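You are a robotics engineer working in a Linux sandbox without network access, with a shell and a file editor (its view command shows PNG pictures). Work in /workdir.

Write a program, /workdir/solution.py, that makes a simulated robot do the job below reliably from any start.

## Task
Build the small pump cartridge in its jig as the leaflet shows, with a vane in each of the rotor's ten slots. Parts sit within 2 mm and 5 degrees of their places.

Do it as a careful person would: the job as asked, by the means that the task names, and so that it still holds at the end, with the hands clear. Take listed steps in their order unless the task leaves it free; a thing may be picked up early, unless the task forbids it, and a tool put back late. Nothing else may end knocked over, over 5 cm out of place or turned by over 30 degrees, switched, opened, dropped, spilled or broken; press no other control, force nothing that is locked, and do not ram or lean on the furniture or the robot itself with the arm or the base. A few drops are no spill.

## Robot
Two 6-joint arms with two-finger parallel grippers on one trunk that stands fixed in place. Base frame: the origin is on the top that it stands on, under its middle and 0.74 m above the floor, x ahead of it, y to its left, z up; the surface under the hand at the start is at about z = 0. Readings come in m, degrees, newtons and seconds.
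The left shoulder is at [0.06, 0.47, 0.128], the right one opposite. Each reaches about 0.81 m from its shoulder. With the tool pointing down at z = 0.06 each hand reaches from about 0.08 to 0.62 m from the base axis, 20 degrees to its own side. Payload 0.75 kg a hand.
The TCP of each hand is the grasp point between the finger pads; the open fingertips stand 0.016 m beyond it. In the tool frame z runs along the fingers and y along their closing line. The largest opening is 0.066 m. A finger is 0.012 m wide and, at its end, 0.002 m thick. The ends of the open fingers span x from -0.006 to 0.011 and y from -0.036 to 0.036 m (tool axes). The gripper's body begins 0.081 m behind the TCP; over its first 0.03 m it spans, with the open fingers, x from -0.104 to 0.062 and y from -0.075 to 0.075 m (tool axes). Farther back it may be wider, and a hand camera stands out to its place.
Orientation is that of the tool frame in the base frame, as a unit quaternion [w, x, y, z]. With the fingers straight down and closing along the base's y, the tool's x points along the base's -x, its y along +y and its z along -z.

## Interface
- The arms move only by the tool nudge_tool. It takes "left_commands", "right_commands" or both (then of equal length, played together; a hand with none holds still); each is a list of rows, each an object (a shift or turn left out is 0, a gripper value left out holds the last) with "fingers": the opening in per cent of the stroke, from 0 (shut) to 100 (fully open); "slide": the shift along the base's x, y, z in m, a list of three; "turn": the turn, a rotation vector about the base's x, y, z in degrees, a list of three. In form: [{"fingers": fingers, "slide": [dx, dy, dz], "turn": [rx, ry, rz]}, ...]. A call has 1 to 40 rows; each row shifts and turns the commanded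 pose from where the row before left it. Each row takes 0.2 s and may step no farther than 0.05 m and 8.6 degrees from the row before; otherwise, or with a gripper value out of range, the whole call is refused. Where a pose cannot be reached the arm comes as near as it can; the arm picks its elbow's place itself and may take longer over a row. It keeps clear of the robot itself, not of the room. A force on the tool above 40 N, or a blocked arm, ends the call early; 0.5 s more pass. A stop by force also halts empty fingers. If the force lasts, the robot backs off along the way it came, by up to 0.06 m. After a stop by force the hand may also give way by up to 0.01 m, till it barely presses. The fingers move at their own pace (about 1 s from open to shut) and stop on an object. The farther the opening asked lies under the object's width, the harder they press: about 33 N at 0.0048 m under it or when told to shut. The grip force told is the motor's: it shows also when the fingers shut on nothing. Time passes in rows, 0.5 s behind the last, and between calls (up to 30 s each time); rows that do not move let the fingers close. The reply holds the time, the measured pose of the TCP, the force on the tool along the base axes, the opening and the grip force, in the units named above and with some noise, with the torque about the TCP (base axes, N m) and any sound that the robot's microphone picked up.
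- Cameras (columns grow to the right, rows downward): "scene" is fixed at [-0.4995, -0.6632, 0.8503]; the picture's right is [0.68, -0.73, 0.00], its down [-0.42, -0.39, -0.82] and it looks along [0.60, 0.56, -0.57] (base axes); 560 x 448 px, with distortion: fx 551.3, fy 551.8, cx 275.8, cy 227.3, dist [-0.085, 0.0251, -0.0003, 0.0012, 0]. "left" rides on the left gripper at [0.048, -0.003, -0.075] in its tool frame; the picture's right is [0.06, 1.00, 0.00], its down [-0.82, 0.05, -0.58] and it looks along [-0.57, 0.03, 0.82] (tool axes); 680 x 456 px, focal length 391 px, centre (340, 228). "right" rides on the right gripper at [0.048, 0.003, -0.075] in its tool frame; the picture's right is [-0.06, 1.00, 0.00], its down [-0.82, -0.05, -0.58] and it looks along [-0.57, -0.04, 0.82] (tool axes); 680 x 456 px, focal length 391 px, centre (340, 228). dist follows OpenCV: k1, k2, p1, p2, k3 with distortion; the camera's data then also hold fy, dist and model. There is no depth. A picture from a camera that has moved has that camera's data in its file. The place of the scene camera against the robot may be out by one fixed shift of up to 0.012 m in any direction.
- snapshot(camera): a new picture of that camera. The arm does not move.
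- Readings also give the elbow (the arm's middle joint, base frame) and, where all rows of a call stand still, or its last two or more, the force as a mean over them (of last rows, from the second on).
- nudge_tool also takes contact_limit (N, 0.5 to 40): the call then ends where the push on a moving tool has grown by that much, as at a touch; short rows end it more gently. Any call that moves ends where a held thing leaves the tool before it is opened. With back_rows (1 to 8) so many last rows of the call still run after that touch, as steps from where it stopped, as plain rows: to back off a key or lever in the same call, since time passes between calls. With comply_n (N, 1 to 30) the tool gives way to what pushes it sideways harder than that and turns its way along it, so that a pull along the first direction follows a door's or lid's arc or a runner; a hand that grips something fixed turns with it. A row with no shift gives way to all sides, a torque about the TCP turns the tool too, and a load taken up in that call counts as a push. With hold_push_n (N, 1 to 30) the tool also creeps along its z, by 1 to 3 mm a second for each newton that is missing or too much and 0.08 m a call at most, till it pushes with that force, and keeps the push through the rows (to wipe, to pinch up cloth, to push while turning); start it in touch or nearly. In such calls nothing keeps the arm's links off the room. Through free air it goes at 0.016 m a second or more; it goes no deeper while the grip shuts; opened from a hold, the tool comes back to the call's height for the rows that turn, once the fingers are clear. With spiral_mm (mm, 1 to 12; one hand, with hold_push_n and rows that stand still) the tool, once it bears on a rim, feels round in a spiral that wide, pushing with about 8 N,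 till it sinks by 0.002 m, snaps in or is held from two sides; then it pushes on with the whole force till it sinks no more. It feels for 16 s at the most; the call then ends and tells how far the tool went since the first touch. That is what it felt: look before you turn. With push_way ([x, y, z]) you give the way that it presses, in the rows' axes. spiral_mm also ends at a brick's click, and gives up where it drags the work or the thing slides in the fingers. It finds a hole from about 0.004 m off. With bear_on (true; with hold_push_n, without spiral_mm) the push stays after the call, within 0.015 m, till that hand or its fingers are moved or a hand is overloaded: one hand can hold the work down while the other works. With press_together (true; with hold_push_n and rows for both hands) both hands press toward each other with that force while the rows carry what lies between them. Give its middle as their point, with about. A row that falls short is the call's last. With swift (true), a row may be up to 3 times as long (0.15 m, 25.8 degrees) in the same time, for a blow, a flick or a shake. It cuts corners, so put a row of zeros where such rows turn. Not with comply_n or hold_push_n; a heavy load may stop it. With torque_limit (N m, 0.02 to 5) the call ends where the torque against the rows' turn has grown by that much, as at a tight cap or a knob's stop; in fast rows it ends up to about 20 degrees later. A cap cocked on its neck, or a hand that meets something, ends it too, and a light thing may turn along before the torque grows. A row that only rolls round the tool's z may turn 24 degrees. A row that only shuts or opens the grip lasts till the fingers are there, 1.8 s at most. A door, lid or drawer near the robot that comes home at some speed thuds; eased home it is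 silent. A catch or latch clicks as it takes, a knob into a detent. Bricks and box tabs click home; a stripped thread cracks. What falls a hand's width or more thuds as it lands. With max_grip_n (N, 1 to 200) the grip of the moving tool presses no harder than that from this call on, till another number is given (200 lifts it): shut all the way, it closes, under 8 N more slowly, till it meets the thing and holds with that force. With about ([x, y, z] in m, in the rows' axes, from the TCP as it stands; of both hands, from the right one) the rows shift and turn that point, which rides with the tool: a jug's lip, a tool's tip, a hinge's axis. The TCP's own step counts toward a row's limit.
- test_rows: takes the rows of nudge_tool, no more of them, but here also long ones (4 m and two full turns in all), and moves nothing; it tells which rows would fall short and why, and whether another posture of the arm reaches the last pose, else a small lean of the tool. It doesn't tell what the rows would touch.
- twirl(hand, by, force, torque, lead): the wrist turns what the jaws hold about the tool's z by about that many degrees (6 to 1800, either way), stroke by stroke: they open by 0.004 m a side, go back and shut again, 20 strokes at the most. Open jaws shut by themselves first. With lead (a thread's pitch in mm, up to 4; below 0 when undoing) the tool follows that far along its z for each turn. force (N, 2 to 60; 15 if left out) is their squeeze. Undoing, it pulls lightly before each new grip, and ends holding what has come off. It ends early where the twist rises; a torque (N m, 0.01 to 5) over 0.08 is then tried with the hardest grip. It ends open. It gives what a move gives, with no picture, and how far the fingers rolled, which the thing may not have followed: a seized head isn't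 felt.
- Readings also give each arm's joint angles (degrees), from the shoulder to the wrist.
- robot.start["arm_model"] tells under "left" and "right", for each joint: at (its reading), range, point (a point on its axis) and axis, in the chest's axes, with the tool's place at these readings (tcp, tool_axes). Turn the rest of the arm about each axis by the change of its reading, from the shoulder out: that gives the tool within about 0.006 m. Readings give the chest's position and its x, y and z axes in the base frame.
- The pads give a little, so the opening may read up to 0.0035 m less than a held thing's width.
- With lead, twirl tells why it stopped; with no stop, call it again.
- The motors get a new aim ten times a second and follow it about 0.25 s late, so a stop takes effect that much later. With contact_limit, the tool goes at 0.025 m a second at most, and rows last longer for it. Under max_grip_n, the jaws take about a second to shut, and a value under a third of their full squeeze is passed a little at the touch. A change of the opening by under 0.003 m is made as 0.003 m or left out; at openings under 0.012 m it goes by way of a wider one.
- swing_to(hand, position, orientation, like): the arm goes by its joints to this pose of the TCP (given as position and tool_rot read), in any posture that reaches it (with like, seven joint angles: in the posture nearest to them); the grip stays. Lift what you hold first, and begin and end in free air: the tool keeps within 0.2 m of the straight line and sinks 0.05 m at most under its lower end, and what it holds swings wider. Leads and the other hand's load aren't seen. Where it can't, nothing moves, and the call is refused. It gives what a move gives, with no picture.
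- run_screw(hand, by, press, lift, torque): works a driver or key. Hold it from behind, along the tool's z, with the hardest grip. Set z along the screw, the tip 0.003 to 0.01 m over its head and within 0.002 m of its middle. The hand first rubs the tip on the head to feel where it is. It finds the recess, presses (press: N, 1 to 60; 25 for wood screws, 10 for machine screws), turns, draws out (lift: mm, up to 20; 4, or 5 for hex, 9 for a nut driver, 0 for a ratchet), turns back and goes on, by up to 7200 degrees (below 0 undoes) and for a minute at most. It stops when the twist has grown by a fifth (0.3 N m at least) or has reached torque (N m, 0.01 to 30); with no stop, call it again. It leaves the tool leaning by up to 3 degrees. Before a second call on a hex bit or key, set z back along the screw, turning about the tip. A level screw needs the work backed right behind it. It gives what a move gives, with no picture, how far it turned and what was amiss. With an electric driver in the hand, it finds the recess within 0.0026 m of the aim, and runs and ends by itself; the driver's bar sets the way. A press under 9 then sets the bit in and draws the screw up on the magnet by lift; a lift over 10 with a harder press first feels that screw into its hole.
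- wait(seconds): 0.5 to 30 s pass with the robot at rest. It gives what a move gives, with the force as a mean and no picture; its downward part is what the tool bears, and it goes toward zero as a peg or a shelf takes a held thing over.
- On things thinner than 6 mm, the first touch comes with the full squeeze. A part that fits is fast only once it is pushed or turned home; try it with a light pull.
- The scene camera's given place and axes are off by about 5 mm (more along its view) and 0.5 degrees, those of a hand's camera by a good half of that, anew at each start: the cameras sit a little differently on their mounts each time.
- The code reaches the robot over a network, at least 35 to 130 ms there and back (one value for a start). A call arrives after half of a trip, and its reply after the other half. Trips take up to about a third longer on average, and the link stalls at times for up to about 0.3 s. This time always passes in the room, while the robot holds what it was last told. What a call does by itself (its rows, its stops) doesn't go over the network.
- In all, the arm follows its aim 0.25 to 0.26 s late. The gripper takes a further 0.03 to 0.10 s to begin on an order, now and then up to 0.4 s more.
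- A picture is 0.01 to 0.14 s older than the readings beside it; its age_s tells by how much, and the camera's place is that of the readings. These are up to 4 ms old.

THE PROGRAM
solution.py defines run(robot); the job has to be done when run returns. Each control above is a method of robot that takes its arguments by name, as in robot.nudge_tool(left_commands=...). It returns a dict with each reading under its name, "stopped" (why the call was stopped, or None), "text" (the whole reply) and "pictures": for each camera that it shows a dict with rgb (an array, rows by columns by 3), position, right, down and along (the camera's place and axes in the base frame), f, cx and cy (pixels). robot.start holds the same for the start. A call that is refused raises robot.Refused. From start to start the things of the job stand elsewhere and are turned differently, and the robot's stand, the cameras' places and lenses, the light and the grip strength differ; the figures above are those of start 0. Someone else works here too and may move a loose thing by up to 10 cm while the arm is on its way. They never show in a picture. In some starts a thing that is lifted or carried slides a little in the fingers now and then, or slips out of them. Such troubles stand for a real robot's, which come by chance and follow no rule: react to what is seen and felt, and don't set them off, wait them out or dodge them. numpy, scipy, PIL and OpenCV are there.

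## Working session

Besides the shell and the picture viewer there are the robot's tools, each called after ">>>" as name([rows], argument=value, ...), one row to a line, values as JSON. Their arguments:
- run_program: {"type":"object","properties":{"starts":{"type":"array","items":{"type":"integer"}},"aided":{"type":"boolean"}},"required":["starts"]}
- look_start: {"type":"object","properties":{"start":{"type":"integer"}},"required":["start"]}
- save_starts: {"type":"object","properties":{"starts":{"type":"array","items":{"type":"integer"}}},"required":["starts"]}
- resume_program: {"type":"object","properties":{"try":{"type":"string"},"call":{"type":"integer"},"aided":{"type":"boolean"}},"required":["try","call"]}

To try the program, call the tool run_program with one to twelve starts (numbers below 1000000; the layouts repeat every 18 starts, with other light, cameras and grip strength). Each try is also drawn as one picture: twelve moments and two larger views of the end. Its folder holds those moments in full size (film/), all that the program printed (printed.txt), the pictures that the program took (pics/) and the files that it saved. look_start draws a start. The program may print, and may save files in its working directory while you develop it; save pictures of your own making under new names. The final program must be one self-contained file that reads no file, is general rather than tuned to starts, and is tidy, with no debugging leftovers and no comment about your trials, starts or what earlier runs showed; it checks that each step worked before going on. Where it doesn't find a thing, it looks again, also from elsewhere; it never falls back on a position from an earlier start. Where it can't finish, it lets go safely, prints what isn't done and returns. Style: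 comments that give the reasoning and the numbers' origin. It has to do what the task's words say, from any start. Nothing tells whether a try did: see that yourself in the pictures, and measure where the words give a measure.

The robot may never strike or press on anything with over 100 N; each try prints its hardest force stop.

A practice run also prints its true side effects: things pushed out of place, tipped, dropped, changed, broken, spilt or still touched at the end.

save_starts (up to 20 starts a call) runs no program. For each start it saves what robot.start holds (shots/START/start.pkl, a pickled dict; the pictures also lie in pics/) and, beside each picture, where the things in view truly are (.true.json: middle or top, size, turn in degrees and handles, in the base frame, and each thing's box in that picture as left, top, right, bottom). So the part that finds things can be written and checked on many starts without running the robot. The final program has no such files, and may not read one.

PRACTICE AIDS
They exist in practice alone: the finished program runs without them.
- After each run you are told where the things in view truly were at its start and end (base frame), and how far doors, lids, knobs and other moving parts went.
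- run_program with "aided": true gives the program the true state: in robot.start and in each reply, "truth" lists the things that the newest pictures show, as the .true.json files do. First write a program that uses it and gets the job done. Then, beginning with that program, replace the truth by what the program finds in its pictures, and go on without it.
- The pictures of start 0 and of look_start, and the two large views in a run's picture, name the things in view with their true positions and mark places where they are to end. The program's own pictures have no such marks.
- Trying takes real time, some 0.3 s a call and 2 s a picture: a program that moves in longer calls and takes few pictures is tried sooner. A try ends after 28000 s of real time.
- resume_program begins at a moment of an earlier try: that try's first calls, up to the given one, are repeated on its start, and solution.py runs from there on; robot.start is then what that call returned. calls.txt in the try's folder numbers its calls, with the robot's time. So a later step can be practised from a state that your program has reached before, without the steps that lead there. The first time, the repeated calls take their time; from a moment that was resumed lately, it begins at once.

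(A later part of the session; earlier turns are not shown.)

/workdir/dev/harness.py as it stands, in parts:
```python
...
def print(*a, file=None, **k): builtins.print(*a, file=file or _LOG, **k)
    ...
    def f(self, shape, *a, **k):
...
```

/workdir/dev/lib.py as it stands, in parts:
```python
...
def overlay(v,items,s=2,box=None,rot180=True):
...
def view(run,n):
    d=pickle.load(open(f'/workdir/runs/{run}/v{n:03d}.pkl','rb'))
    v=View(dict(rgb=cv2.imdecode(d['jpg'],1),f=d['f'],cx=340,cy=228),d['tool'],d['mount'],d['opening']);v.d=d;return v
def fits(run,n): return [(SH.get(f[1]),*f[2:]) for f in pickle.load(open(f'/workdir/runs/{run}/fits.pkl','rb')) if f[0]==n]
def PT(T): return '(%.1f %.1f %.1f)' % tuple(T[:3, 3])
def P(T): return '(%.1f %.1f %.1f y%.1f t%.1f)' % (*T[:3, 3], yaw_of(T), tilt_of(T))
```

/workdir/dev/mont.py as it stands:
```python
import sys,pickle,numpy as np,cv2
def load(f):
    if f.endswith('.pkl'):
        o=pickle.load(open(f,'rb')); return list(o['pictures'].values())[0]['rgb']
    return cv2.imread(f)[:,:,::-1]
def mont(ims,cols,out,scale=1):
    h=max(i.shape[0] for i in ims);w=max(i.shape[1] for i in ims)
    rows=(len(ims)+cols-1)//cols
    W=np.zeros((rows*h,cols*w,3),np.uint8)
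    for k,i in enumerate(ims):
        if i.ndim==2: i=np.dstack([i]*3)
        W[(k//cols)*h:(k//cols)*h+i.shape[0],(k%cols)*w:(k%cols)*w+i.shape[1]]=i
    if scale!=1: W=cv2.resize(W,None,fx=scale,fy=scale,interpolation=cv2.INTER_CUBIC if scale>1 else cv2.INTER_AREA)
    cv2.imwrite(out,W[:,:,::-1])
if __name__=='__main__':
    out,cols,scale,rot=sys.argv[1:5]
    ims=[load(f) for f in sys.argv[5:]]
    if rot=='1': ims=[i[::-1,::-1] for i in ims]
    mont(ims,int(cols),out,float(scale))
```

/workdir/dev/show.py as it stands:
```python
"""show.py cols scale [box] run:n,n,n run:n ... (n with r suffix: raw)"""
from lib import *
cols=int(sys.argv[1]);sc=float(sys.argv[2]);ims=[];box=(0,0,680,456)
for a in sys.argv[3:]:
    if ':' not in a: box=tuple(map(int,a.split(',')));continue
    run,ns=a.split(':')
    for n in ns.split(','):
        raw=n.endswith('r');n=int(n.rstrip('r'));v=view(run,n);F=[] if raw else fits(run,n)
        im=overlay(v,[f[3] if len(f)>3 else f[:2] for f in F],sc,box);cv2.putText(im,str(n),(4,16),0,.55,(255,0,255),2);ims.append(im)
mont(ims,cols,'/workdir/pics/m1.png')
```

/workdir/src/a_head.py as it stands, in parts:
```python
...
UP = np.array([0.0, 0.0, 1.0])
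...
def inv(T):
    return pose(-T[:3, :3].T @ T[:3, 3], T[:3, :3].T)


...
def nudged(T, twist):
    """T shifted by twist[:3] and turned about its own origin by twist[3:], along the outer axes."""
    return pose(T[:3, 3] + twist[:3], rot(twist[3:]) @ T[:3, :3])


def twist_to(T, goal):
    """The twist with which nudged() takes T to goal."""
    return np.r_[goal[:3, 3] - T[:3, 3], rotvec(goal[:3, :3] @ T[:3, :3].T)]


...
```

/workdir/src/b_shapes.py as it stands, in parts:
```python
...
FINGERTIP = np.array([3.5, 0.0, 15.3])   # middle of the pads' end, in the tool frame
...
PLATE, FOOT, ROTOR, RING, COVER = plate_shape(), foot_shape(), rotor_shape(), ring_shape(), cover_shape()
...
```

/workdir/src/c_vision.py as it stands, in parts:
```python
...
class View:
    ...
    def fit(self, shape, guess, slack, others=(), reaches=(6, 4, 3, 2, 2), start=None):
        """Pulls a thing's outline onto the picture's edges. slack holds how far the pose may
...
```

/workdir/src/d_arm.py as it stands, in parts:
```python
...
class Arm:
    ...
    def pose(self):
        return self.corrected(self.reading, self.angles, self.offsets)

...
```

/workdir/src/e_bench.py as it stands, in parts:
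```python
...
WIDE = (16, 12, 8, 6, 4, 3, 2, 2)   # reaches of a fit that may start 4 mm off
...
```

```bash
cd /workdir && python3 dev/show.py 3 1.5 150,0,530,300 032_start100:31,88,42r,43r,40r,41r; sed -n 69,103p runs/032_start100/log.txt | cut -c1-150; sed -n 127,154p runs/032_start100/log.txt | cut -c1-120
```

```text
 v39 find ring (49.8 134.9 2.1 y9.5 t0.3) sc 0.57 n268
at grasp [-1.07 -0.24 -0.58  0.36  0.27 -0.17]
 v41 fit ring (277.6 -59.0 99.6 y-16.4 t1.7) sc 0.18 n114
 v41 fit ring (277.6 -58.1 98.1 y-1.3 t10.7) sc 0.24 n128
 v41 fit ring (272.2 -60.6 98.0 y-6.5 t4.3) sc 0.18 n122
 v41 fit ring (280.2 -57.4 99.5 y-0.4 t11.4) sc 0.22 n112
 v41 fit ring (267.3 -63.7 98.6 y-2.6 t14.8) sc 0.18 n133
 v41 fit ring (272.9 -60.3 95.3 y-0.9 t3.0) sc 0.14 n132
 v41 fit ring (278.9 -57.6 97.1 y0.4 t4.4) sc 0.17 n113
 v41 fit ring (271.7 -60.7 95.0 y-4.5 t8.6) sc 0.37 n131
 v41 fit ring (283.4 -55.1 96.1 y-0.6 t16.4) sc 0.25 n26
 v41 fit ring (267.5 -64.1 95.6 y0.0 t13.1) sc 0.12 n146
 v41 fit ring (277.0 -58.6 93.5 y0.4 t3.0) sc 0.17 n116
 v41 fit ring (278.1 -59.1 90.3 y-1.1 t7.6) sc 0.10 n151
 v41 fit ring (272.1 -60.9 92.5 y-3.7 t6.8) sc 0.19 n146
 v41 fit ring (282.8 -56.0 90.8 y-1.1 t14.0) sc 0.08 n164
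 v41 fit ring (266.7 -63.0 93.9 y4.4 t14.1) sc 0.15 n149
 !! t310.3 left stopped in row 6 (left hand): the force on the tool passed its limit at 40 N (the readings are from after the stop); the commanded pos
 !! t314.6 left stopped in row 5 (left hand): the force on the tool passed its limit at 40 N (the readings are from after the stop); the commanded pos
 !! t317.9 left stopped in row 4 (left hand): the force on the tool passed its limit at 40 N (the readings are from after the stop); the commanded pos
 !! t321.8 left stopped in row 5 (left hand): the force on the tool passed its limit at 40 N (the readings are from after the stop); the commanded pos
  sink 25.0 25.0 (229.3 -4.5 144.0) [ -3.3   5.1 -12.3]
  sink 19.9 11.0 (229.0 -6.7 138.9) [ 5.6 -7.6 -6.5]
  sink 15.8 5.9 (228.7 -6.7 134.8) [ 6.6 -7.  -6.2]
  sink 13.3 1.8 (228.5 -6.9 132.3) [ 0.5 -1.2 -5.9]
  sink 12.8 -0.7 (228.8 -7.6 131.8) [ 2.1 -3.1 -5. ]
  sink 93.7 93.7 (228.8 -7.6 131.8) [ 2.1 -3.1 -5. ]
  sink 82.3 79.7 (227.5 -6.9 120.3) [ 2.1 -1.9 -4.5]
  sink 73.2 68.3 (227.4 -7.4 111.2) [ 1.9 -1.4 -5. ]
  sink 64.4 59.2 (229.5 -8.5 102.5) [ 2.7 -2.4 -2.8]
  sink 58.8 50.4 (230.4 -8.9 96.8) [ 3.3 -4.  -2. ]
  sink 55.8 44.8 (231.0 -9.5 93.9) [ 2.  -1.3 -0.6]
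  sink 53.8 41.8 (231.8 -9.9 91.9) [ 3.8 -2.6  3. ]
  sink 53.3 39.8 (232.3 -9.6 91.4) [ 5.8 -2.9  4.7]
The ring: the left arm does not get there.
 v43 find ring (224.6 -43.5 51.1 y23.6 t51.8) sc 0.68 n208
at grasp [ 0.87 -0.05  0.34  0.19 -0.21  0.1 ]
 v45 fit ring (245.9 -36.9 114.8 y-4.6 t1.6) sc 0.28 n113
 v45 fit ring (248.3 -33.5 116.7 y-3.9 t5.4) sc 0.20 n124
 v45 fit ring (248.4 -41.7 113.1 y-2.4 t8.4) sc 0.32 n123
 v45 fit ring (251.7 -30.8 117.2 y-5.4 t13.5) sc 0.23 n132
 v45 fit ring (242.2 -45.3 120.9 y-2.9 t16.9) sc 0.22 n112
 v45 fit ring (249.8 -37.1 112.2 y-4.2 t6.0) sc 0.54 n125
 v45 fit ring (250.3 -34.7 114.1 y-3.0 t4.8) sc 0.38 n124
 v45 fit ring (249.5 -36.2 113.3 y-3.3 t4.5) sc 0.36 n126
 v45 fit ring (250.6 -28.6 114.3 y-2.9 t13.3) sc 0.16 n135
 v45 fit ring (243.8 -42.3 115.3 y-4.0 t9.0) sc 0.19 n111
 v45 fit ring (250.0 -36.7 112.4 y-4.6 t6.2) sc 0.55 n124
 v45 fit ring (250.2 -36.5 112.5 y-4.6 t6.3) sc 0.52 n125
 v45 fit ring (249.9 -37.0 112.3 y-4.4 t6.2) sc 0.55 n125
 v45 fit ring (252.3 -28.8 113.5 y-2.5 t11.1) sc 0.24 n137
 v45 fit ring (248.8 -40.9 111.4 y-2.0 t10.1) sc 0.22 n114
held [ 4.06 -0.28 -5.6  -1.8  -6.93 -0.22]
 v45 fit jig (204.1 -54.6 0.0 y-1.0 t0.1) sc 0.49 n147
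 v45 find jig (204.0 -54.6 0.1 y-1.0 t0.1) sc 0.49 n147
 v46 fit ring (203.7 -54.5 83.7 y-1.1 t0.0) sc 0.57 n124
held [-0.03 -0.14 -0.05 -0.08 -0.   -0.01]
 v46 fit jig (204.0 -54.9 0.0 y-0.4 t0.1) sc 0.63 n79
  entry [-0.37 -0.29 -1.11 -0.04  0.17  0.02]
  feel [0. 0.] [-1.56 -0.82 -6.91 -0.25  0.16  0.27] [ 0.4 -1.7 -3.5]
  sink 21.0 21.0 (241.5 -66.5 106.2) [ 0.4 -1.7 -3.5]
  sink 7.9 7.0 (241.5 -66.6 93.1) [ 0.4 -2.8 -3.6]
  sink 0.5 -0.9 (241.1 -67.0 85.7) [ 0.  -2.6 -2.2]
```

View /workdir/pics/m1.png

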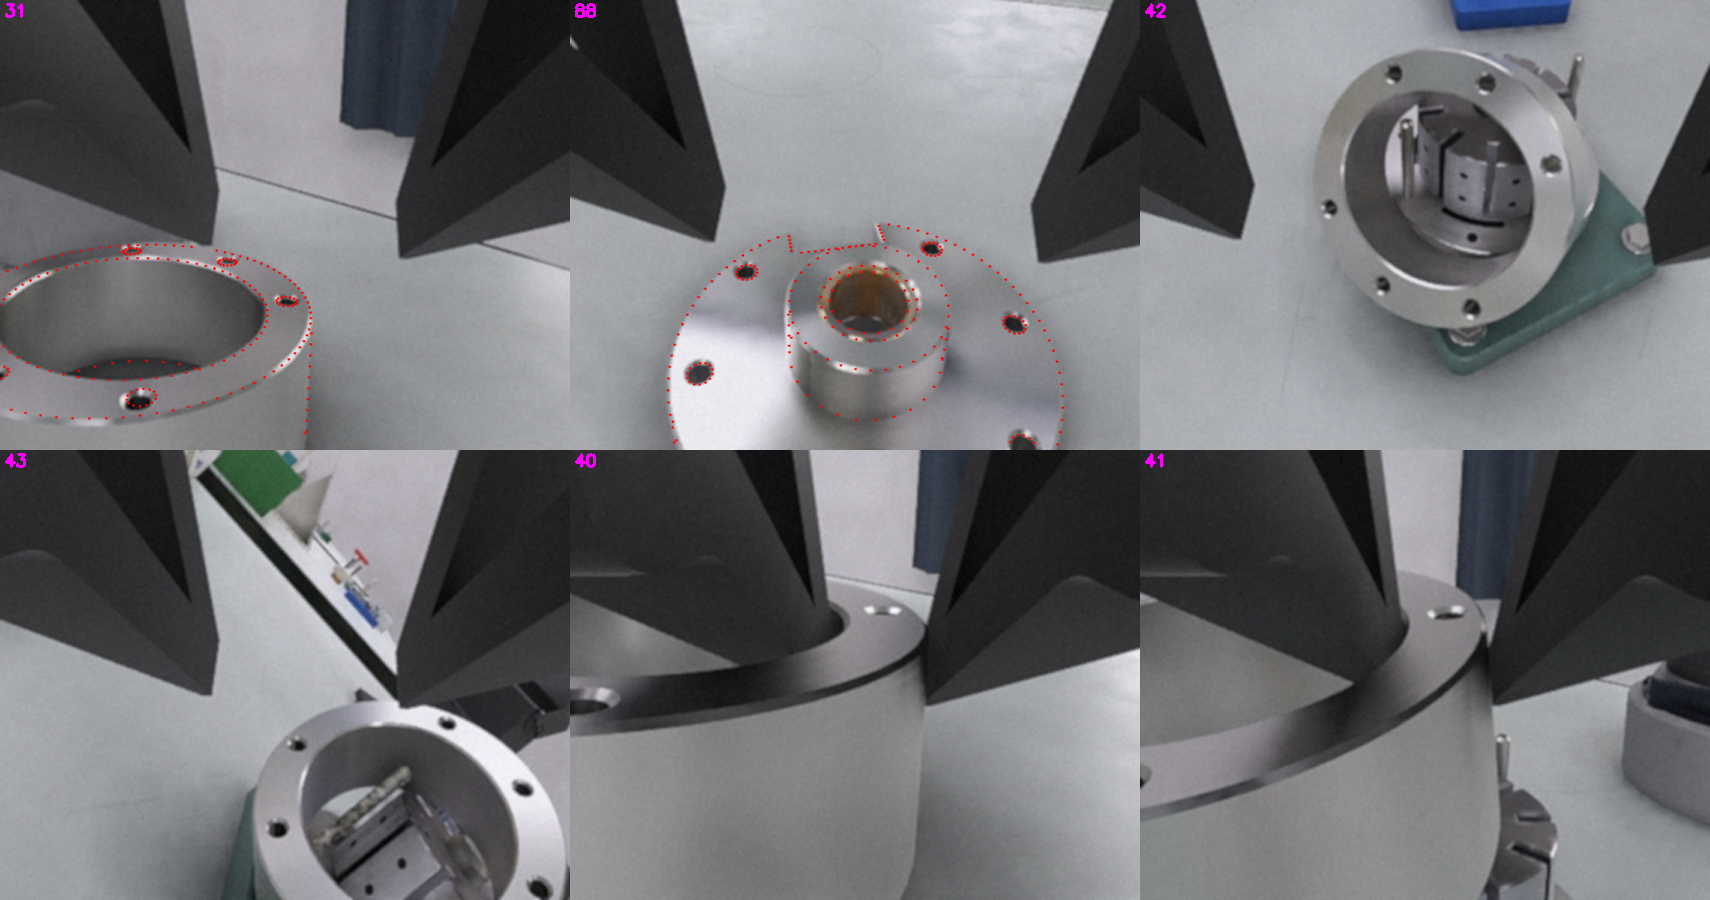

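```bash
cd /workdir/dev && cat > t19.py <<'EOF'
from lib import *
run='032_start100'
v0=view(run,40);v=view(run,41)
F=[f for f in pickle.load(open(f'/workdir/runs/{run}/fits.pkl','rb')) if f[0]==39][-1][2]
held=inv(v0.tool)@F
print(P(v0.tool@held))
rng=np.random.default_rng(0)
ims=[]
for w in (v0,v):
  R=[]
  for i in range(150):
    tw=rng.normal(0,1,6)*[3,.5,4,4,10,4]*(i>0)
    g=w.tool@pose(FINGERTIP-UP*6)@nudged(np.eye(4),tw)@pose(-FINGERTIP+UP*6)@held
    s=w.fit(RING,g,[3,3,3,4,4,4],reaches=WIDE);R.append(s)
  R.sort(key=lambda s:-s.score*min(1,s.seen/100))
  for s in R[:4]: print('%.2f %d'%(s.score,s.seen),'tool frame',twist_to(np.eye(4),pose(-FINGERTIP+UP*6)@inv(w.tool)@s.pose@inv(held)@pose(FINGERTIP-UP*6)),P(s.pose))
  ims.append(overlay(w,[(RING,R[0].pose),(RING,w.tool@held)],1.3,(0,0,680,456)))
mont(ims,2,'/workdir/pics/m1.png')
EOF
python3 t19.py; grep -n 't2[89][0-9]\.\|t3[012][0-9]\.' ../runs/032_start100/moves.txt | cut -d: -f2 | cut -c1-130 | tail -26
```

```text
(49.8 134.9 2.1 y9.5 t0.3)
0.61 115 tool frame [ 1.43 -0.44 -0.65  1.23 -0.04  1.3 ] (49.8 135.3 1.5 y7.7 t0.5)
0.58 119 tool frame [ 1.41 -0.57 -0.23  2.46  0.04  1.7 ] (48.7 134.9 0.9 y6.5 t0.1)
0.58 119 tool frame [ 1.41 -0.57 -0.22  2.44  0.06  1.68] (48.7 134.9 0.9 y6.5 t0.1)
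0.57 119 tool frame [ 1.4  -0.56 -0.19  2.44  0.05  1.68] (48.7 134.9 0.9 y6.5 t0.1)
0.54 155 tool frame [ 1.35  0.27  1.5  10.34 -7.3  -1.06] (266.0 -62.2 92.7 y-8.1 t10.6)
0.53 155 tool frame [ 1.39  0.28  1.48 10.41 -7.33 -0.97] (265.9 -62.3 92.7 y-8.2 t10.6)
0.39 130 tool frame [ 2.75  0.01 -1.75  5.82 -6.6  -1.84] (272.1 -60.4 95.1 y-4.2 t8.5)
0.38 130 tool frame [ 2.81 -0.04 -1.9   5.78 -6.5  -1.93] (272.3 -60.2 95.1 y-4.1 t8.5)
124 t284.3 l (68.1 205.1 85.9) F[ 2. -1.  3.] w30.0 g0 sent 10 [-69.5  19.9 -52.   -8.9  16.9   7.6] op30.0 
125 t285.1 l (68.0 205.2 85.8) F[ 2. -2.  3.] w30.0 g0 sent 0   
126 t290.1 l (27.7 170.0 60.3) F[1. 1. 2.] w30.0 g0 sent 21 [-40.5 -36.5 -23.    0.2   0.6   1.4]  
127 t291.5 l (27.1 171.2 54.9) F[ 1. -0.  3.] w30.0 g0 sent 3 [-2.3  4.2 -6.9 -0.4 -0.4 -0.4]  
128 t292.6 l (27.4 167.8 54.9) F[-2.  6.  1.] w30.0 g0 sent 2 [ 2.2 -8.   3.8 -1.3 -0.3 -0.5]  
129 t294.6 l (29.3 166.9 42.1) F[ 0. -1.  3.] w30.0 g0 sent 6 [  0.1   5.6 -16.6   0.8   0.1   0.3]  
130 t295.9 l (26.3 168.6 39.6) F[ 2. -0.  3.] w30.0 g0 sent 3 [-3.5  1.7 -3.2  0.2  0.1 -0.7]  
131 t297.1 l (26.6 168.3 37.3) F[-3.  4.  1.] w30.0 g0 sent 2 [ 3.4 -5.   1.7 -0.6  0.1  0. ]  
132 t298.5 l (27.8 167.5 38.1) F[-1.  4.  1.] w14.9 g20 sent 0  op0.0 
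133 t299.2 l (27.8 167.5 38.1) F[-1.  4.  2.] w14.9 g20 sent 0   
134 t300.0 l (27.8 167.5 38.1) F[-1.  4.  2.] w14.9 g21 sent 0   
135 t302.8 l (25.7 174.7 76.2) F[  0.  -1. -15.] w14.4 g22 sent 9 [ 0.3 -2.1 50.9 -1.  -0.2 -0.1]  
136 t307.6 l (259.7 -25.6 135.5) F[-1.  2. -6.] w14.4 g21 sent 20 [ 232.9 -201.5   62.1   -1.7   -0.1   -8.7]  
137 t308.3 l (259.7 -25.5 135.2) F[-3.  2. -6.] w14.4 g21 sent 0   
138 t310.3 l (242.0 -15.1 95.2) F[-8. 11. -8.] w13.8 g21 sent 20 [-233.9  201.5  -69.4   -0.    -0.6    8.1]  
139 t313.2 l (245.0 -15.4 131.2) F[  3.  -5. -15.] w13.9 g21 sent 11 [ 1.1 -0.7 62.1 -0.4 -0.5 -0. ]  
140 t314.6 l (237.6 -14.5 124.8) F[-7. 10. -8.] w14.4 g21 sent 19 [-218.5  191.6  -64.8   -7.    -6.     6.4]  
141 t316.6 l (244.0 -14.0 149.6) F[ -6.   9. -11.] w14.3 g21 sent 6 [ 0.5 -0.6 32.9 -0.5 -0.4  0. ]  
142 t317.9 l (227.5 -8.4 106.4) F[-8. 12. -8.] w13.1 g21 sent 18 [-217.5  191.2  -83.5  -10.2   -7.     4.8]  
143 t320.4 l (229.9 -8.2 136.3) F[  1.  -1. -14.] w13.0 g22 sent 9 [ 0.9 -0.6 50.9 -0.4 -0.5  0. ]  
144 t321.8 l (228.0 -4.1 121.5) F[-8. 11. -8.] w12.8 g21 sent 18 [-203.   185.1  -69.7  -15.6  -10.1    3.6]  
145 t323.8 l (229.3 -4.5 144.0) F[ -3.   5. -12.] w13.0 g21 sent 6 [ 0.1 -1.1 36.6 -0.6 -0.2  0.1]  
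146 t326.6 l (229.0 -6.7 138.9) F[ 6. -8. -6.] w13.0 g20 sent 10 [  0.   0. -14.   0.   0.   0.]  
147 t328.1 l (228.7 -6.7 134.8) F[ 7. -7. -6.] w13.0 g21 sent 4 [ 0.   0.  -5.1  0.   0.   0. ]  
148 t329.4 l (228.5 -6.9 132.3) F[ 0. -1. -6.] w13.0 g21 sent 3 [ 0.   0.  -4.1  0.   0.   0. ]  
```

View /workdir/pics/m1.png

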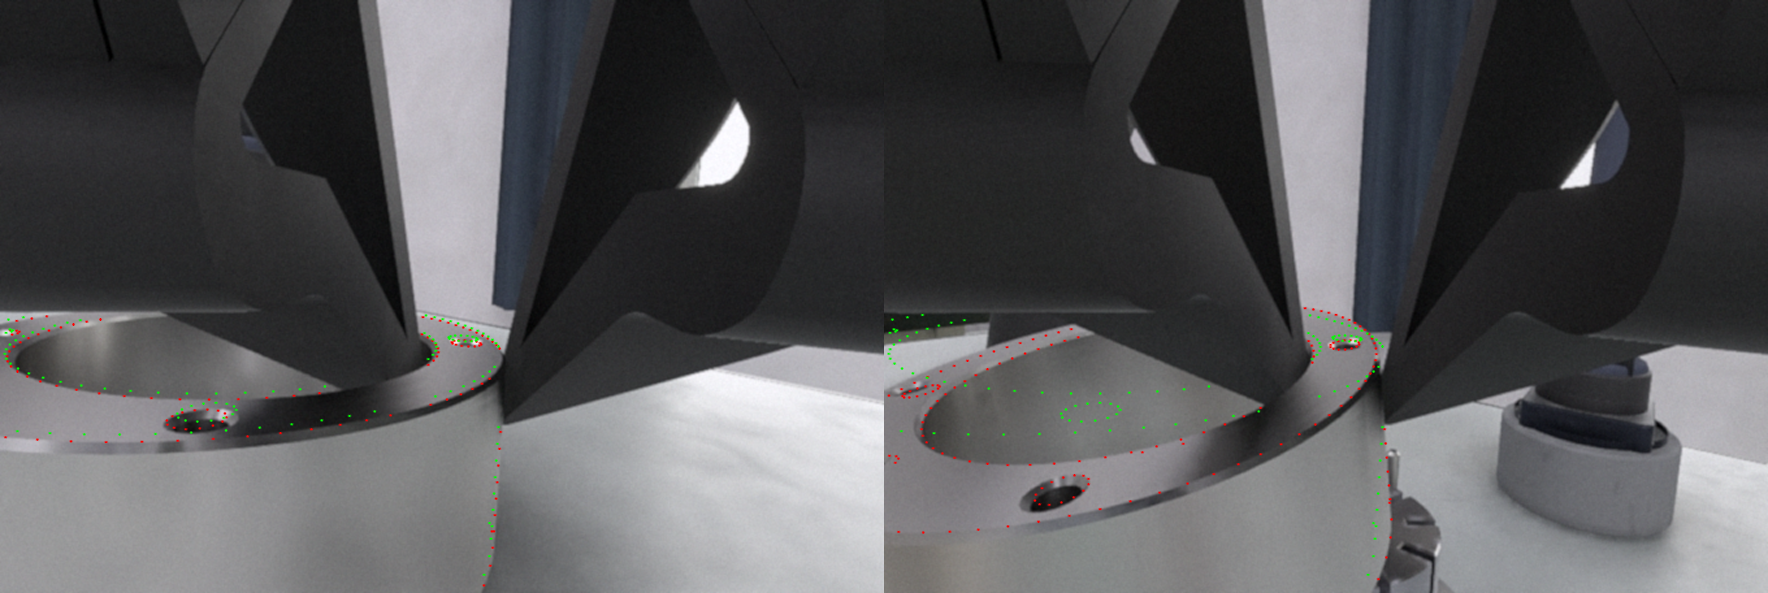

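```bash
cd /workdir/dev && python3 - <<'EOF'
from lib import *
for n in (39,40,41,45,46): v=view('032_start100',n);print(n,v.d['angles'],PT(v.tool),v.tool[:3,2])
EOF
grep -h PLAN ../runs/02[6-9]*/log.txt ../runs/03*/log.txt | awk '{printf "%s %d\n",$2,$NF+.5}' | sort | uniq -c | sort -k2,2 -k3,3n | tr '\n' ';'; echo; grep -n 'find block\|^VANE\|^The' ../runs/032_start102/log.txt | sed 's/np.float64//g; s/Move(cost=([0-9.]*), //' | cut -c1-90 | grep -A2 VANE | head -40
```

```text
39 [  54.4  -11.6  147.4   55.9   55.6 -122.6] (68.0 205.2 85.8) [-0.58 -0.46 -0.67]
40 [  68.2    0.8  148.    74.8   43.  -134. ] (27.8 167.5 38.1) [-0.58 -0.47 -0.66]
41 [  52.    40.1   59.7   44.7   86.6 -100.1] (259.7 -25.5 135.2) [-0.66 -0.36 -0.66]
45 [ 59.7  30.8  63.2  18.2  67.  -50.5] (284.1 -48.6 154.6) [-0.16 -0.41 -0.9 ]
46 [ 63.9  33.3  65.   19.7  64.9 -42.9] (242.5 -66.1 121.9) [-0.22 -0.38 -0.9 ]
     14 cover 0;      7 cover 10;     11 cover 18;      9 cover 25;      1 cover 32;     35 ring 0;      3 ring 18;      2 ring 25;      1 ring 32;      5 ring 48;     16 rotor 0;      9 rotor 10;      6 rotor 18;      4 rotor 25;      8 rotor 32;      2 rotor 40;
135:VANE number=9, side=180, lean=-47, slot=(288.0), facing=180, turn=(25.78339861720633))
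136: v31 find block (241.5 -81.0 0.6 y-31.8 t1.0) sc 0.79 n164
158:VANE number=4, side=180, lean=-47, slot=(252.0), facing=180, turn=(34.249655780217495)
159: v34 find block (233.3 -82.9 0.6 y-27.8 t0.0) sc 0.00 n0
160:The vanes: the block is no longer where it was.
--
259:VANE number=4, side=180, lean=-47, slot=(252.0), facing=180, turn=(33.92768907144034))
260: v42 find block (241.4 -81.6 0.9 y-31.4 t0.9) sc 0.86 n96
282:VANE number=3, side=180, lean=-47, slot=(216.0), facing=180, turn=(39.43683938214207))
283: v45 find block (235.6 -75.3 0.9 y-27.4 t0.0) sc 0.00 n17
284:The vanes: the block is no longer where it was.
--
387:VANE number=8, side=180, lean=-47, slot=(216.0), facing=180, turn=(38.55216752723669))
388: v54 find block (241.2 -82.0 0.8 y-31.7 t1.0) sc 0.72 n211
409:VANE number=3, side=180, lean=-47, slot=(180.0), facing=180, turn=(41.30051969040608))
410: v57 find block (243.2 -69.1 0.7 y-34.5 t0.0) sc 0.00 n0
411:The vanes: the block is no longer where it was.
--
510:VANE number=3, side=180, lean=-47, slot=(180.0), facing=180, turn=(41.81652645813142))
511: v65 find block (240.6 -81.9 0.7 y-31.7 t1.2) sc 0.76 n117
568:VANE number=2, side=180, lean=-47, slot=(144.0), facing=180, turn=(37.425909726541136)
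569: v71 find block (245.2 -73.5 0.6 y-30.6 t0.0) sc 0.93 n37
573:The vanes: its pocket is empty.
--
672:VANE number=7, side=180, lean=-47, slot=(144.0), facing=180, turn=(36.70310512724143))
673: v79 find block (242.1 -81.7 1.0 y-31.8 t0.9) sc 0.66 n229
695:VANE number=2, side=180, lean=-47, slot=(108.0), facing=180, turn=(38.931577633970505)
696: v82 find block (242.3 -67.8 1.0 y-31.9 t0.0) sc 0.09 n27
697:The vanes: the block is no longer where it was.
--
796:VANE number=2, side=180, lean=-47, slot=(108.0), facing=180, turn=(39.76368295576941))
797: v90 find block (241.7 -81.2 1.3 y-31.7 t1.2) sc 0.75 n120
818:VANE number=1, side=180, lean=-47, slot=(72.0), facing=180, turn=(34.61176954551422)) 
819: v93 find block (243.9 -68.5 1.3 y-27.7 t0.0) sc 0.04 n13
820:The vanes: the block is no longer where it was.
--
919:VANE number=6, side=180, lean=-47, slot=(72.0), facing=180, turn=(35.78416602876564)) 
920: v101 find block (242.3 -81.8 1.6 y-32.1 t1.1) sc 0.68 n246
943:VANE number=1, side=180, lean=-47, slot=(36.0), facing=180, turn=(37.19387653301587)) 
944: v104 find block (240.1 -73.3 1.6 y-32.1 t0.0) sc 0.15 n22
```

```bash
cd /workdir && wc -l src/*.py && cat src/a_head.py src/d_arm.py
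```

```text
  132 src/a_head.py
  205 src/b_shapes.py
  210 src/c_vision.py
  295 src/d_arm.py
  142 src/e_bench.py
  336 src/f_parts.py
  311 src/g_vanes.py
  190 src/h_strays.py
   23 src/i_run.py
 1844 total
"""Builds the small pump cartridge: rotor, cam ring, ten vanes, inlet cover.

Lengths are in mm and angles in degrees; poses are 4x4 matrices in the base frame.
"""
import copy
from collections import namedtuple
from contextlib import contextmanager
from itertools import product

import cv2
import numpy as np
from scipy.optimize import least_squares
from scipy.spatial.transform import Rotation

UP = np.array([0.0, 0.0, 1.0])


class Trouble(Exception):
    """A step that could not be done."""


class Slip(Trouble):
    """What a hand held has left it."""


class Halt(Trouble):
    """A move was ended by force. The command then falls back to where the arm is, and a loaded arm sags."""


@contextmanager
def tolerating(subject):
    """Tells what went wrong and goes on, so that the caller can try again."""
    try:
        yield
    except Trouble as trouble:
        print(f"{subject}: {trouble}.")


# ---------------------------------------------------------------- poses

def rot(vector):
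    """Rotation matrix of a rotation vector in degrees."""
    return cv2.Rodrigues(np.radians(np.asarray(vector, float)))[0]


def rotvec(matrix):
    return Rotation.from_matrix(matrix[:3, :3]).as_rotvec(degrees=True)


def pose(place=(0, 0, 0), axes=None):
    T = np.eye(4)
    T[:3, 3] = place
    if axes is not None:
        T[:3, :3] = axes
    return T


def level(place, yaw):
    """An upright pose."""
    return pose(place, rot(UP * yaw))


def inv(T):
    return pose(-T[:3, :3].T @ T[:3, 3], T[:3, :3].T)


def apply(T, points):
    return np.asarray(points, float) @ T[:3, :3].T + T[:3, 3]


def nudged(T, twist):
    """T shifted by twist[:3] and turned about its own origin by twist[3:], along the outer axes."""
    return pose(T[:3, 3] + twist[:3], rot(twist[3:]) @ T[:3, :3])


def twist_to(T, goal):
    """The twist with which nudged() takes T to goal."""
    return np.r_[goal[:3, 3] - T[:3, 3], rotvec(goal[:3, :3] @ T[:3, :3].T)]


def raised(T, height):
    return pose(T[:3, 3] + UP * height, T[:3, :3])


def at_height(T, height):
    return raised(T, height - T[2, 3])


def backed(T, height):
    """A tool pose drawn back along the fingers till it is that much higher. However the tool
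    leans, what lay between them then stays in its camera's picture."""
    return T @ pose(UP * height / T[2, 2])


def upright(T):
    return level(T[:3, 3], yaw_of(T))


def yaw_of(T):
    return np.degrees(np.arctan2(T[1, 0] - T[0, 1], T[0, 0] + T[1, 1]))


def tilt_of(T):
    return np.degrees(np.arccos(np.clip(T[2, 2], -1, 1)))


def wrap(angle, period=360.0):
    return (angle + period / 2) % period - period / 2


def polar(radius, angle, z=0.0):
    return np.array([radius * np.cos(np.radians(angle)), radius * np.sin(np.radians(angle)), z])


def bearing(vector):
    return np.degrees(np.arctan2(vector[1], vector[0]))


def norm(vector):
    return float(np.linalg.norm(vector))


def unit(vectors):
    return vectors / np.maximum(np.linalg.norm(vectors, axis=-1, keepdims=True), 1e-9)


def pointing_down(yaw, lean=0.0):
    """Tool axes with the fingers down. The camera then looks along the bearing yaw;
    a positive lean swings the fingertips back under it, so that it looks more steeply."""
    return rot(UP * yaw) @ rot([0, 180 + lean, 0])



# ---------------------------------------------------------------- the arms

JOINTS = [0, 1, 3, 4, 5, 6]       # of the seven readings, the third belongs to no joint
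STROKE = 66.0
TRAVEL_HEIGHT = 150.0             # of the TCP: whatever hangs from it then clears the pins by 25 mm
# Friction: a moving joint trails its command by this much, and rests while the command is nearer.
PLAY = np.array([0.18, 0.63, 0.45, 0.22, 0.28, 0.32])
BASE_LIMIT = 77.5                 # turned a degree less than this, an arm meets the robot's body
# The gripper's rail, bracket and camera in the tool frame, as the other hand's camera shows them.
GRIPPER_BODY = np.array([[x, y, -81] for x in (-22, 22) for y in range(-75, 76, 25)]
                        + [[x, y, -102] for x in (-104, -75, -45) for y in (-40, 0, 40)]
                        + [[x, y, z] for x, z in ((44, -68), (64, -80)) for y in (-15, 15)])


def gripper_hull(opening):
    """Points on the outside of the gripper and its fingers, in the tool frame."""
    fingers = [[x, side * (opening / 2 + y), z] for side in (-1, 1)
               for x, y, z in ((-2, 2, 15), (9, 2, 15), (-12, 15, -15), (14, 15, -15), (-20, 35, -45), (22, 35, -45))]
    return np.vstack([GRIPPER_BODY, fingers])


class Chain:
    """An arm's kinematics."""

    def __init__(self, model, chest):
        self.home = np.array(model["at"])[JOINTS]
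        self.limits = np.array(model["range"])[JOINTS]
        self.limits[0, 1] = BASE_LIMIT
        self.limits[2, 0] += 33   # this bend in the elbow keeps 15 mm of reach in hand for the command's lead
        self.points = np.array(model["point"])[JOINTS] * 1000 + chest
        self.axes = unit(np.array(model["axis"])[JOINTS])
        self.tool = pose(np.array(model["tcp"]) * 1000 + chest,
                         Rotation.from_matrix(np.array(model["tool_axes"]).T).as_matrix())
        self.shoulder = self.points[1]

    def forward(self, angles):
        """The tool's pose and its Jacobian."""
        T, points, axes = np.eye(4), [], []
        for point, axis, change in zip(self.points, self.axes, angles - self.home):
            points.append(apply(T, point))
            axes.append(T[:3, :3] @ axis)
            turn = rot(axis * change)
            T = T @ pose(point - turn @ point, turn)
        T = T @ self.tool
        return T, np.vstack([np.radians(np.cross(axes, T[:3, 3] - np.array(points))).T, np.transpose(axes)])

    def solve(self, goal):
        """Joint angles for a pose in the elbow-up posture, or None if it is out of reach."""
        angles = np.array([bearing(goal[:3, 3] - self.shoulder) * self.axes[0, 2], 0, 80, 0, 100, 0])
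        T, jacobian = self.forward(angles)
        angles[5] += wrap(yaw_of(goal @ inv(T))) * np.sign(jacobian[5, 5])
        for _ in range(16):
            T, jacobian = self.forward(angles)
            miss = twist_to(T, goal)
            if norm(miss) < 0.01:
                return np.r_[angles[:5], wrap(angles[5])]
            change = np.linalg.solve(jacobian.T @ jacobian + 1e-3 * np.eye(6), jacobian.T @ miss)
            angles += change * min(1.0, 25 / abs(change).max())
        return None

    def margin(self, angles):
        """Degrees to the nearest joint limit."""
        return min((angles - self.limits[:, 0]).min(), (self.limits[:, 1] - angles).min())


class Arm:
    """One arm with its camera. self.pose is the TCP's reading, corrected by the joint offsets
    found so far. Every move is sent as the difference between a goal and that pose, so sag and
    friction make the arm stop short rather than overshoot."""

    def __init__(self, robot, side):
        self.robot, self.side = robot, side
        self.sign = 1 if side == "left" else -1
        self.chain = Chain(robot.start["arm_model"][side], np.array(robot.start["chest position"]) * 1000)
        self.offsets, self.mount_known = np.zeros(6), False
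        self.jig = None           # where this arm, once calibrated, sees the jig; the two differ by up to 25 mm
        self.holding = 0.0        # the opening, while something is held
        self.lead = np.zeros(6)   # how far each joint's command is ahead of it, apart from the sag
        self.shunned = []         # poses that it failed to get to
        along = unit(np.array([-0.5738, 0.0345 * self.sign, 0.8183]))
        down = unit(np.cross(along, [0.06 * self.sign, 0.9982, 0]))
        self.mount = pose([47.6, -2.9 * self.sign, -75.7], np.array([np.cross(down, along), down, along]).T)
        self.note(robot.start)
        self.calibrate_mount(robot.start["pictures"][side])

    def note(self, reply):
        w, x, y, z = reply[f"{self.side}_tool_rot"]
        self.reading = pose(np.array(reply[f"{self.side}_position"]) * 1000,
                            Rotation.from_quat([x, y, z, w]).as_matrix())
        self.angles = np.array(reply[f"{self.side}_joint angles"])[JOINTS]
        self.opening = reply[f"{self.side}_gripper_width"] * 1000
        self.force = np.array(reply[f"{self.side}_force"])
        self.halted = reply["stopped"]
        self.stopped = self.halted or next((reply[key] for key in reply if "out of reach" in key), None)
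        self.reply = reply  #D

    def corrected(self, reading, angles, offsets):
        return reading @ inv(self.chain.forward(angles)[0]) @ self.chain.forward(angles + offsets)[0]

    @property
    def pose(self):
        return self.corrected(self.reading, self.angles, self.offsets)

    # ------------------------------------------------------------ moving

    def in_joints(self, twists):
        return np.linalg.solve(self.chain.forward(self.angles)[1], np.transpose(twists)).T

    def play(self, twists, opening=None, rest=1):
        """Sends one row for each twist, then some that stand still while the arm catches up."""
        rows = [{"slide": (twist[:3] / 1000).tolist(), "turn": twist[3:].tolist()} for twist in twists]
        rows += [{} for _ in range(rest)]
        if opening is not None:
            rows[0]["fingers"] = float(np.clip(100 * opening / STROKE, 0, 100))
            self.holding = 0.0
        before = self.reading
        for first in range(0, len(rows), 40):
            try:
                self.note(self.robot.nudge_tool(**{f"{self.side}_commands": rows[first:first + 40]}))
            except self.robot.Refused as refusal:
                raise Trouble(f"a move was refused: {refusal}") from refusal
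            if self.stopped:
                break
        self.track_lead(self.in_joints(np.reshape(twists, (-1, 6))), self.in_joints(twist_to(before, self.reading)))
        if self.opening < 0.6 * self.holding:
            self.holding = 0.0
            raise Slip("it slipped out of the fingers")
        if self.halted:
            raise Halt(self.halted)

    def track_lead(self, steps, went):
        """Over a short move the readings tell the lead; over a long one the sag changes too much."""
        if self.stopped:
            self.lead = np.zeros(6)
        elif abs(steps).sum(0).max() < 3:
            lead = np.clip(self.lead + steps.sum(0) - went, -1.2 * PLAY, 1.2 * PLAY)
            self.lead = np.where(abs(went) > 0.25, (lead + PLAY * np.sign(went)) / 2, lead)
        else:
            for step in steps:
                self.lead = np.clip(self.lead + step, -PLAY, PLAY)

    def slack(self, twist):
        """The row that takes up the play of those joints that the twist is going to move."""
        wanted = self.in_joints(twist)
        way = np.sign(wanted)
        missing = way * np.maximum(PLAY - way * self.lead, 0) * np.minimum(abs(wanted) / 0.12, 1)
        return self.chain.forward(self.angles)[1] @ missing

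    def creep(self, twist, step=3.0):
        """A short, straight move, slow enough for the arm not to swing on at its end."""
        count = int(max(norm(twist[:3]) / step, norm(twist[3:]) / 3)) + 1
        self.play([self.slack(twist)] + [twist / count] * count)

    def lift(self, height):
        self.creep(np.r_[UP * max(height, 0), 0, 0, 0], step=6)

    def come_down(self, goal, tolerance, tries=6):
        """Steps down to a pose, correcting sideways on the way. Turning back up would cost the
        shoulder's whole play and shake the rest, so the pose may end a little low."""
        for _ in range(tries):
            miss = twist_to(self.pose, goal)
            if norm(miss[:2]) < tolerance and miss[2] > -1.5 and norm(miss[3:]) < 1:
                break
            miss[2] = min(0.0, miss[2] if miss[2] > -4 else 0.75 * miss[2])
            self.creep(miss)

    def go(self, *goals, speed=35.0, opening=None):
        """Legs through the goals, eased in and out. A short leg is straight. A long one swings as
        the joints do, which keeps them inside their ranges, but its height changes evenly."""
        path, angles = [self.reading], self.angles
        for goal in goals:
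            end = self.chain.solve(goal)
            if end is None:
                raise Trouble(f"the {self.side} arm cannot reach {np.round(goal[:3, 3])}")
            end = end - self.offsets
            here, there = path[-1], self.chain.forward(end)[0]
            rounding = twist_to(self.chain.forward(angles)[0], here)
            way = twist_to(here, there)
            count = int(1.5 * max(norm(way[:3]) / speed, max(norm(way[3:]), *abs(end - angles)[3:]) / 7)) + 1
            for t in np.arange(1, count + 1) / count:
                t = t * t * (3 - 2 * t)
                T = nudged(self.chain.forward(angles + t * (end - angles))[0], rounding * (1 - t))
                even = slice(0 if norm(way[:2]) < 40 else 2, 3)
                T[even, 3] = here[even, 3] + t * way[even]
                path.append(T)
            angles = end
        twists = []
        for a, b in zip(path, path[1:]):
            twist = twist_to(a, b)
            parts = int(max(norm(twist[:3]) / 49, norm(twist[3:]) / 8.4)) + 1
            twists += [twist / parts] * parts
        self.play(twists, opening)

    def above(self, T):
        """Where to turn from going up to going across; a little lower if the arm cannot rise that far."""
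        for height in (TRAVEL_HEIGHT, TRAVEL_HEIGHT - 20, TRAVEL_HEIGHT - 40):
            if height > T[2, 3] + 12 and self.margin(at_height(T, height)) > min(0, self.margin(T)) - 0.5:
                return at_height(T, height)
        return T

    def travel(self, goal, opening=None):
        """Up, across above everything on the bench, and down to the goal. At the edge of its
        reach the arm may break off a row; it then goes on from there."""
        for _ in range(4 * (self.chain.solve(goal) is not None)):
            here = self.pose
            corners = [corner for T in (here, goal) for corner in [self.above(T)] if corner is not T]
            if norm((goal - here)[:2, 3]) < 25 and norm(rotvec(goal @ inv(here))) < 20:
                corners = []
            try:
                self.go(*corners, goal, opening=opening)
            except Halt:
                self.lift((self.above(self.pose) - self.pose)[2, 3])
                continue
            if not self.stopped or norm((goal - self.pose)[:3, 3]) < 20:
                return
        self.shunned.append(goal)
        raise Trouble(f"the {self.side} arm does not get there")

    def grip(self, opening):
        """Moves the fingers alone and waits until they stand still."""
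        self.play([], opening, rest=2)
        for _ in range(4):
            before = self.opening
            self.play([], rest=1)
            if abs(self.opening - before) < 0.3:
                break

    def take_hold(self, width):
        """Shuts the fingers on something of about that width."""
        self.grip(0.0)
        if abs(self.opening - width) > min(3.0, 0.6 * width):
            raise Trouble(f"the fingers shut to {self.opening:.1f} mm instead of {width:.1f} mm")
        self.holding = self.opening

    def let_go(self, lift):
        """Opens just enough to come free, as other things may stand close by, and draws back."""
        self.grip(max(14.0, self.opening + 11))
        self.lift(lift)

    # ------------------------------------------------------------ choosing poses

    def margin(self, goal):
        angles = self.chain.solve(goal)
        return -np.inf if angles is None else self.chain.margin(angles - self.offsets)

    def strain(self, goal, heavy=False):
        """How awkward a pose is for the joints; infinite if it is out of reach. With the elbow bent
        by under 50 degrees the hand wanders by several mm in small moves, and with a heavy part
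        in it, friction alone reads as the 40 N that end a move."""
        angles = self.chain.solve(goal)
        margin = 0 if angles is None else self.chain.margin(angles - self.offsets)
        if margin < 2.5:
            return np.inf
        stretch = max(0, (72 if heavy else 60) - angles[2])
        failures = sum(norm(twist_to(T, goal) * [1, 1, 0.3, 1, 1, 1]) < 30 for T in self.shunned)
        return 2 * max(0, 8 - margin) + 0.02 * abs(angles - self.angles).sum() + 0.1 * stretch ** 2 + 80 * failures

    def aimed_at(self, point, distance, yaw, lean):
        """The tool pose that shows a point in the free part of the picture, above the fingertips."""
        axes = pointing_down(yaw, lean)
        ray = self.mount[:3, :3] @ unit(np.array([0, -0.2, 1]))
        return pose(point - axes @ (self.mount[:3, 3] + distance * ray), axes)

    # ------------------------------------------------------------ seeing

    def look(self):
        self.play([])   # a picture may be older than the readings, so stand still first
        picture = self.robot.snapshot(camera=self.side)["pictures"][self.side]
        if not self.mount_known and self.opening > STROKE - 1:
            self.calibrate_mount(picture)
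        return View(picture, self.pose, self.mount, self.opening)

    def calibrate_mount(self, picture):
        """The camera sits some 2 mm differently each time; the open fingers' outline tells how."""
        view = View(picture, np.eye(4), self.mount, None)
        fingers = view.fit(finger_shape(self.opening), np.eye(4), [3, 3, 3, 0.25, 0.25, 0.25],
                           reaches=(30, 20, 12, 8, 5, 3, 2, 2))
        if fingers.score > 0.8:
            self.mount, self.mount_known = inv(fingers.pose) @ self.mount, True

    def calibrate_joints(self, records):
        """Finds the joint offsets under which all sightings of one thing agree and show it level
        on the bench. A record is a reading, its joint angles and the thing in the tool frame.
        Returns the thing's pose."""
        def misses(x):
            landmark = level(x[6:9], x[9])
            errors = [twist_to(landmark, self.corrected(reading, angles, x[:6]) @ thing) / [0.4, 0.4, 0.4, 0.3, 0.3, 0.2]
                      for reading, angles, thing in records]
            return np.r_[np.ravel(errors), x[:6] / [1, 1, 1, 2, 2, 2], x[8] / 4]
        first = records[0][0] @ records[0][2]
        x = least_squares(misses, np.r_[self.offsets, first[:3, 3], yaw_of(first)], loss="soft_l1").x
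        self.offsets = x[:6]
        return level(x[6:9], x[9])
```

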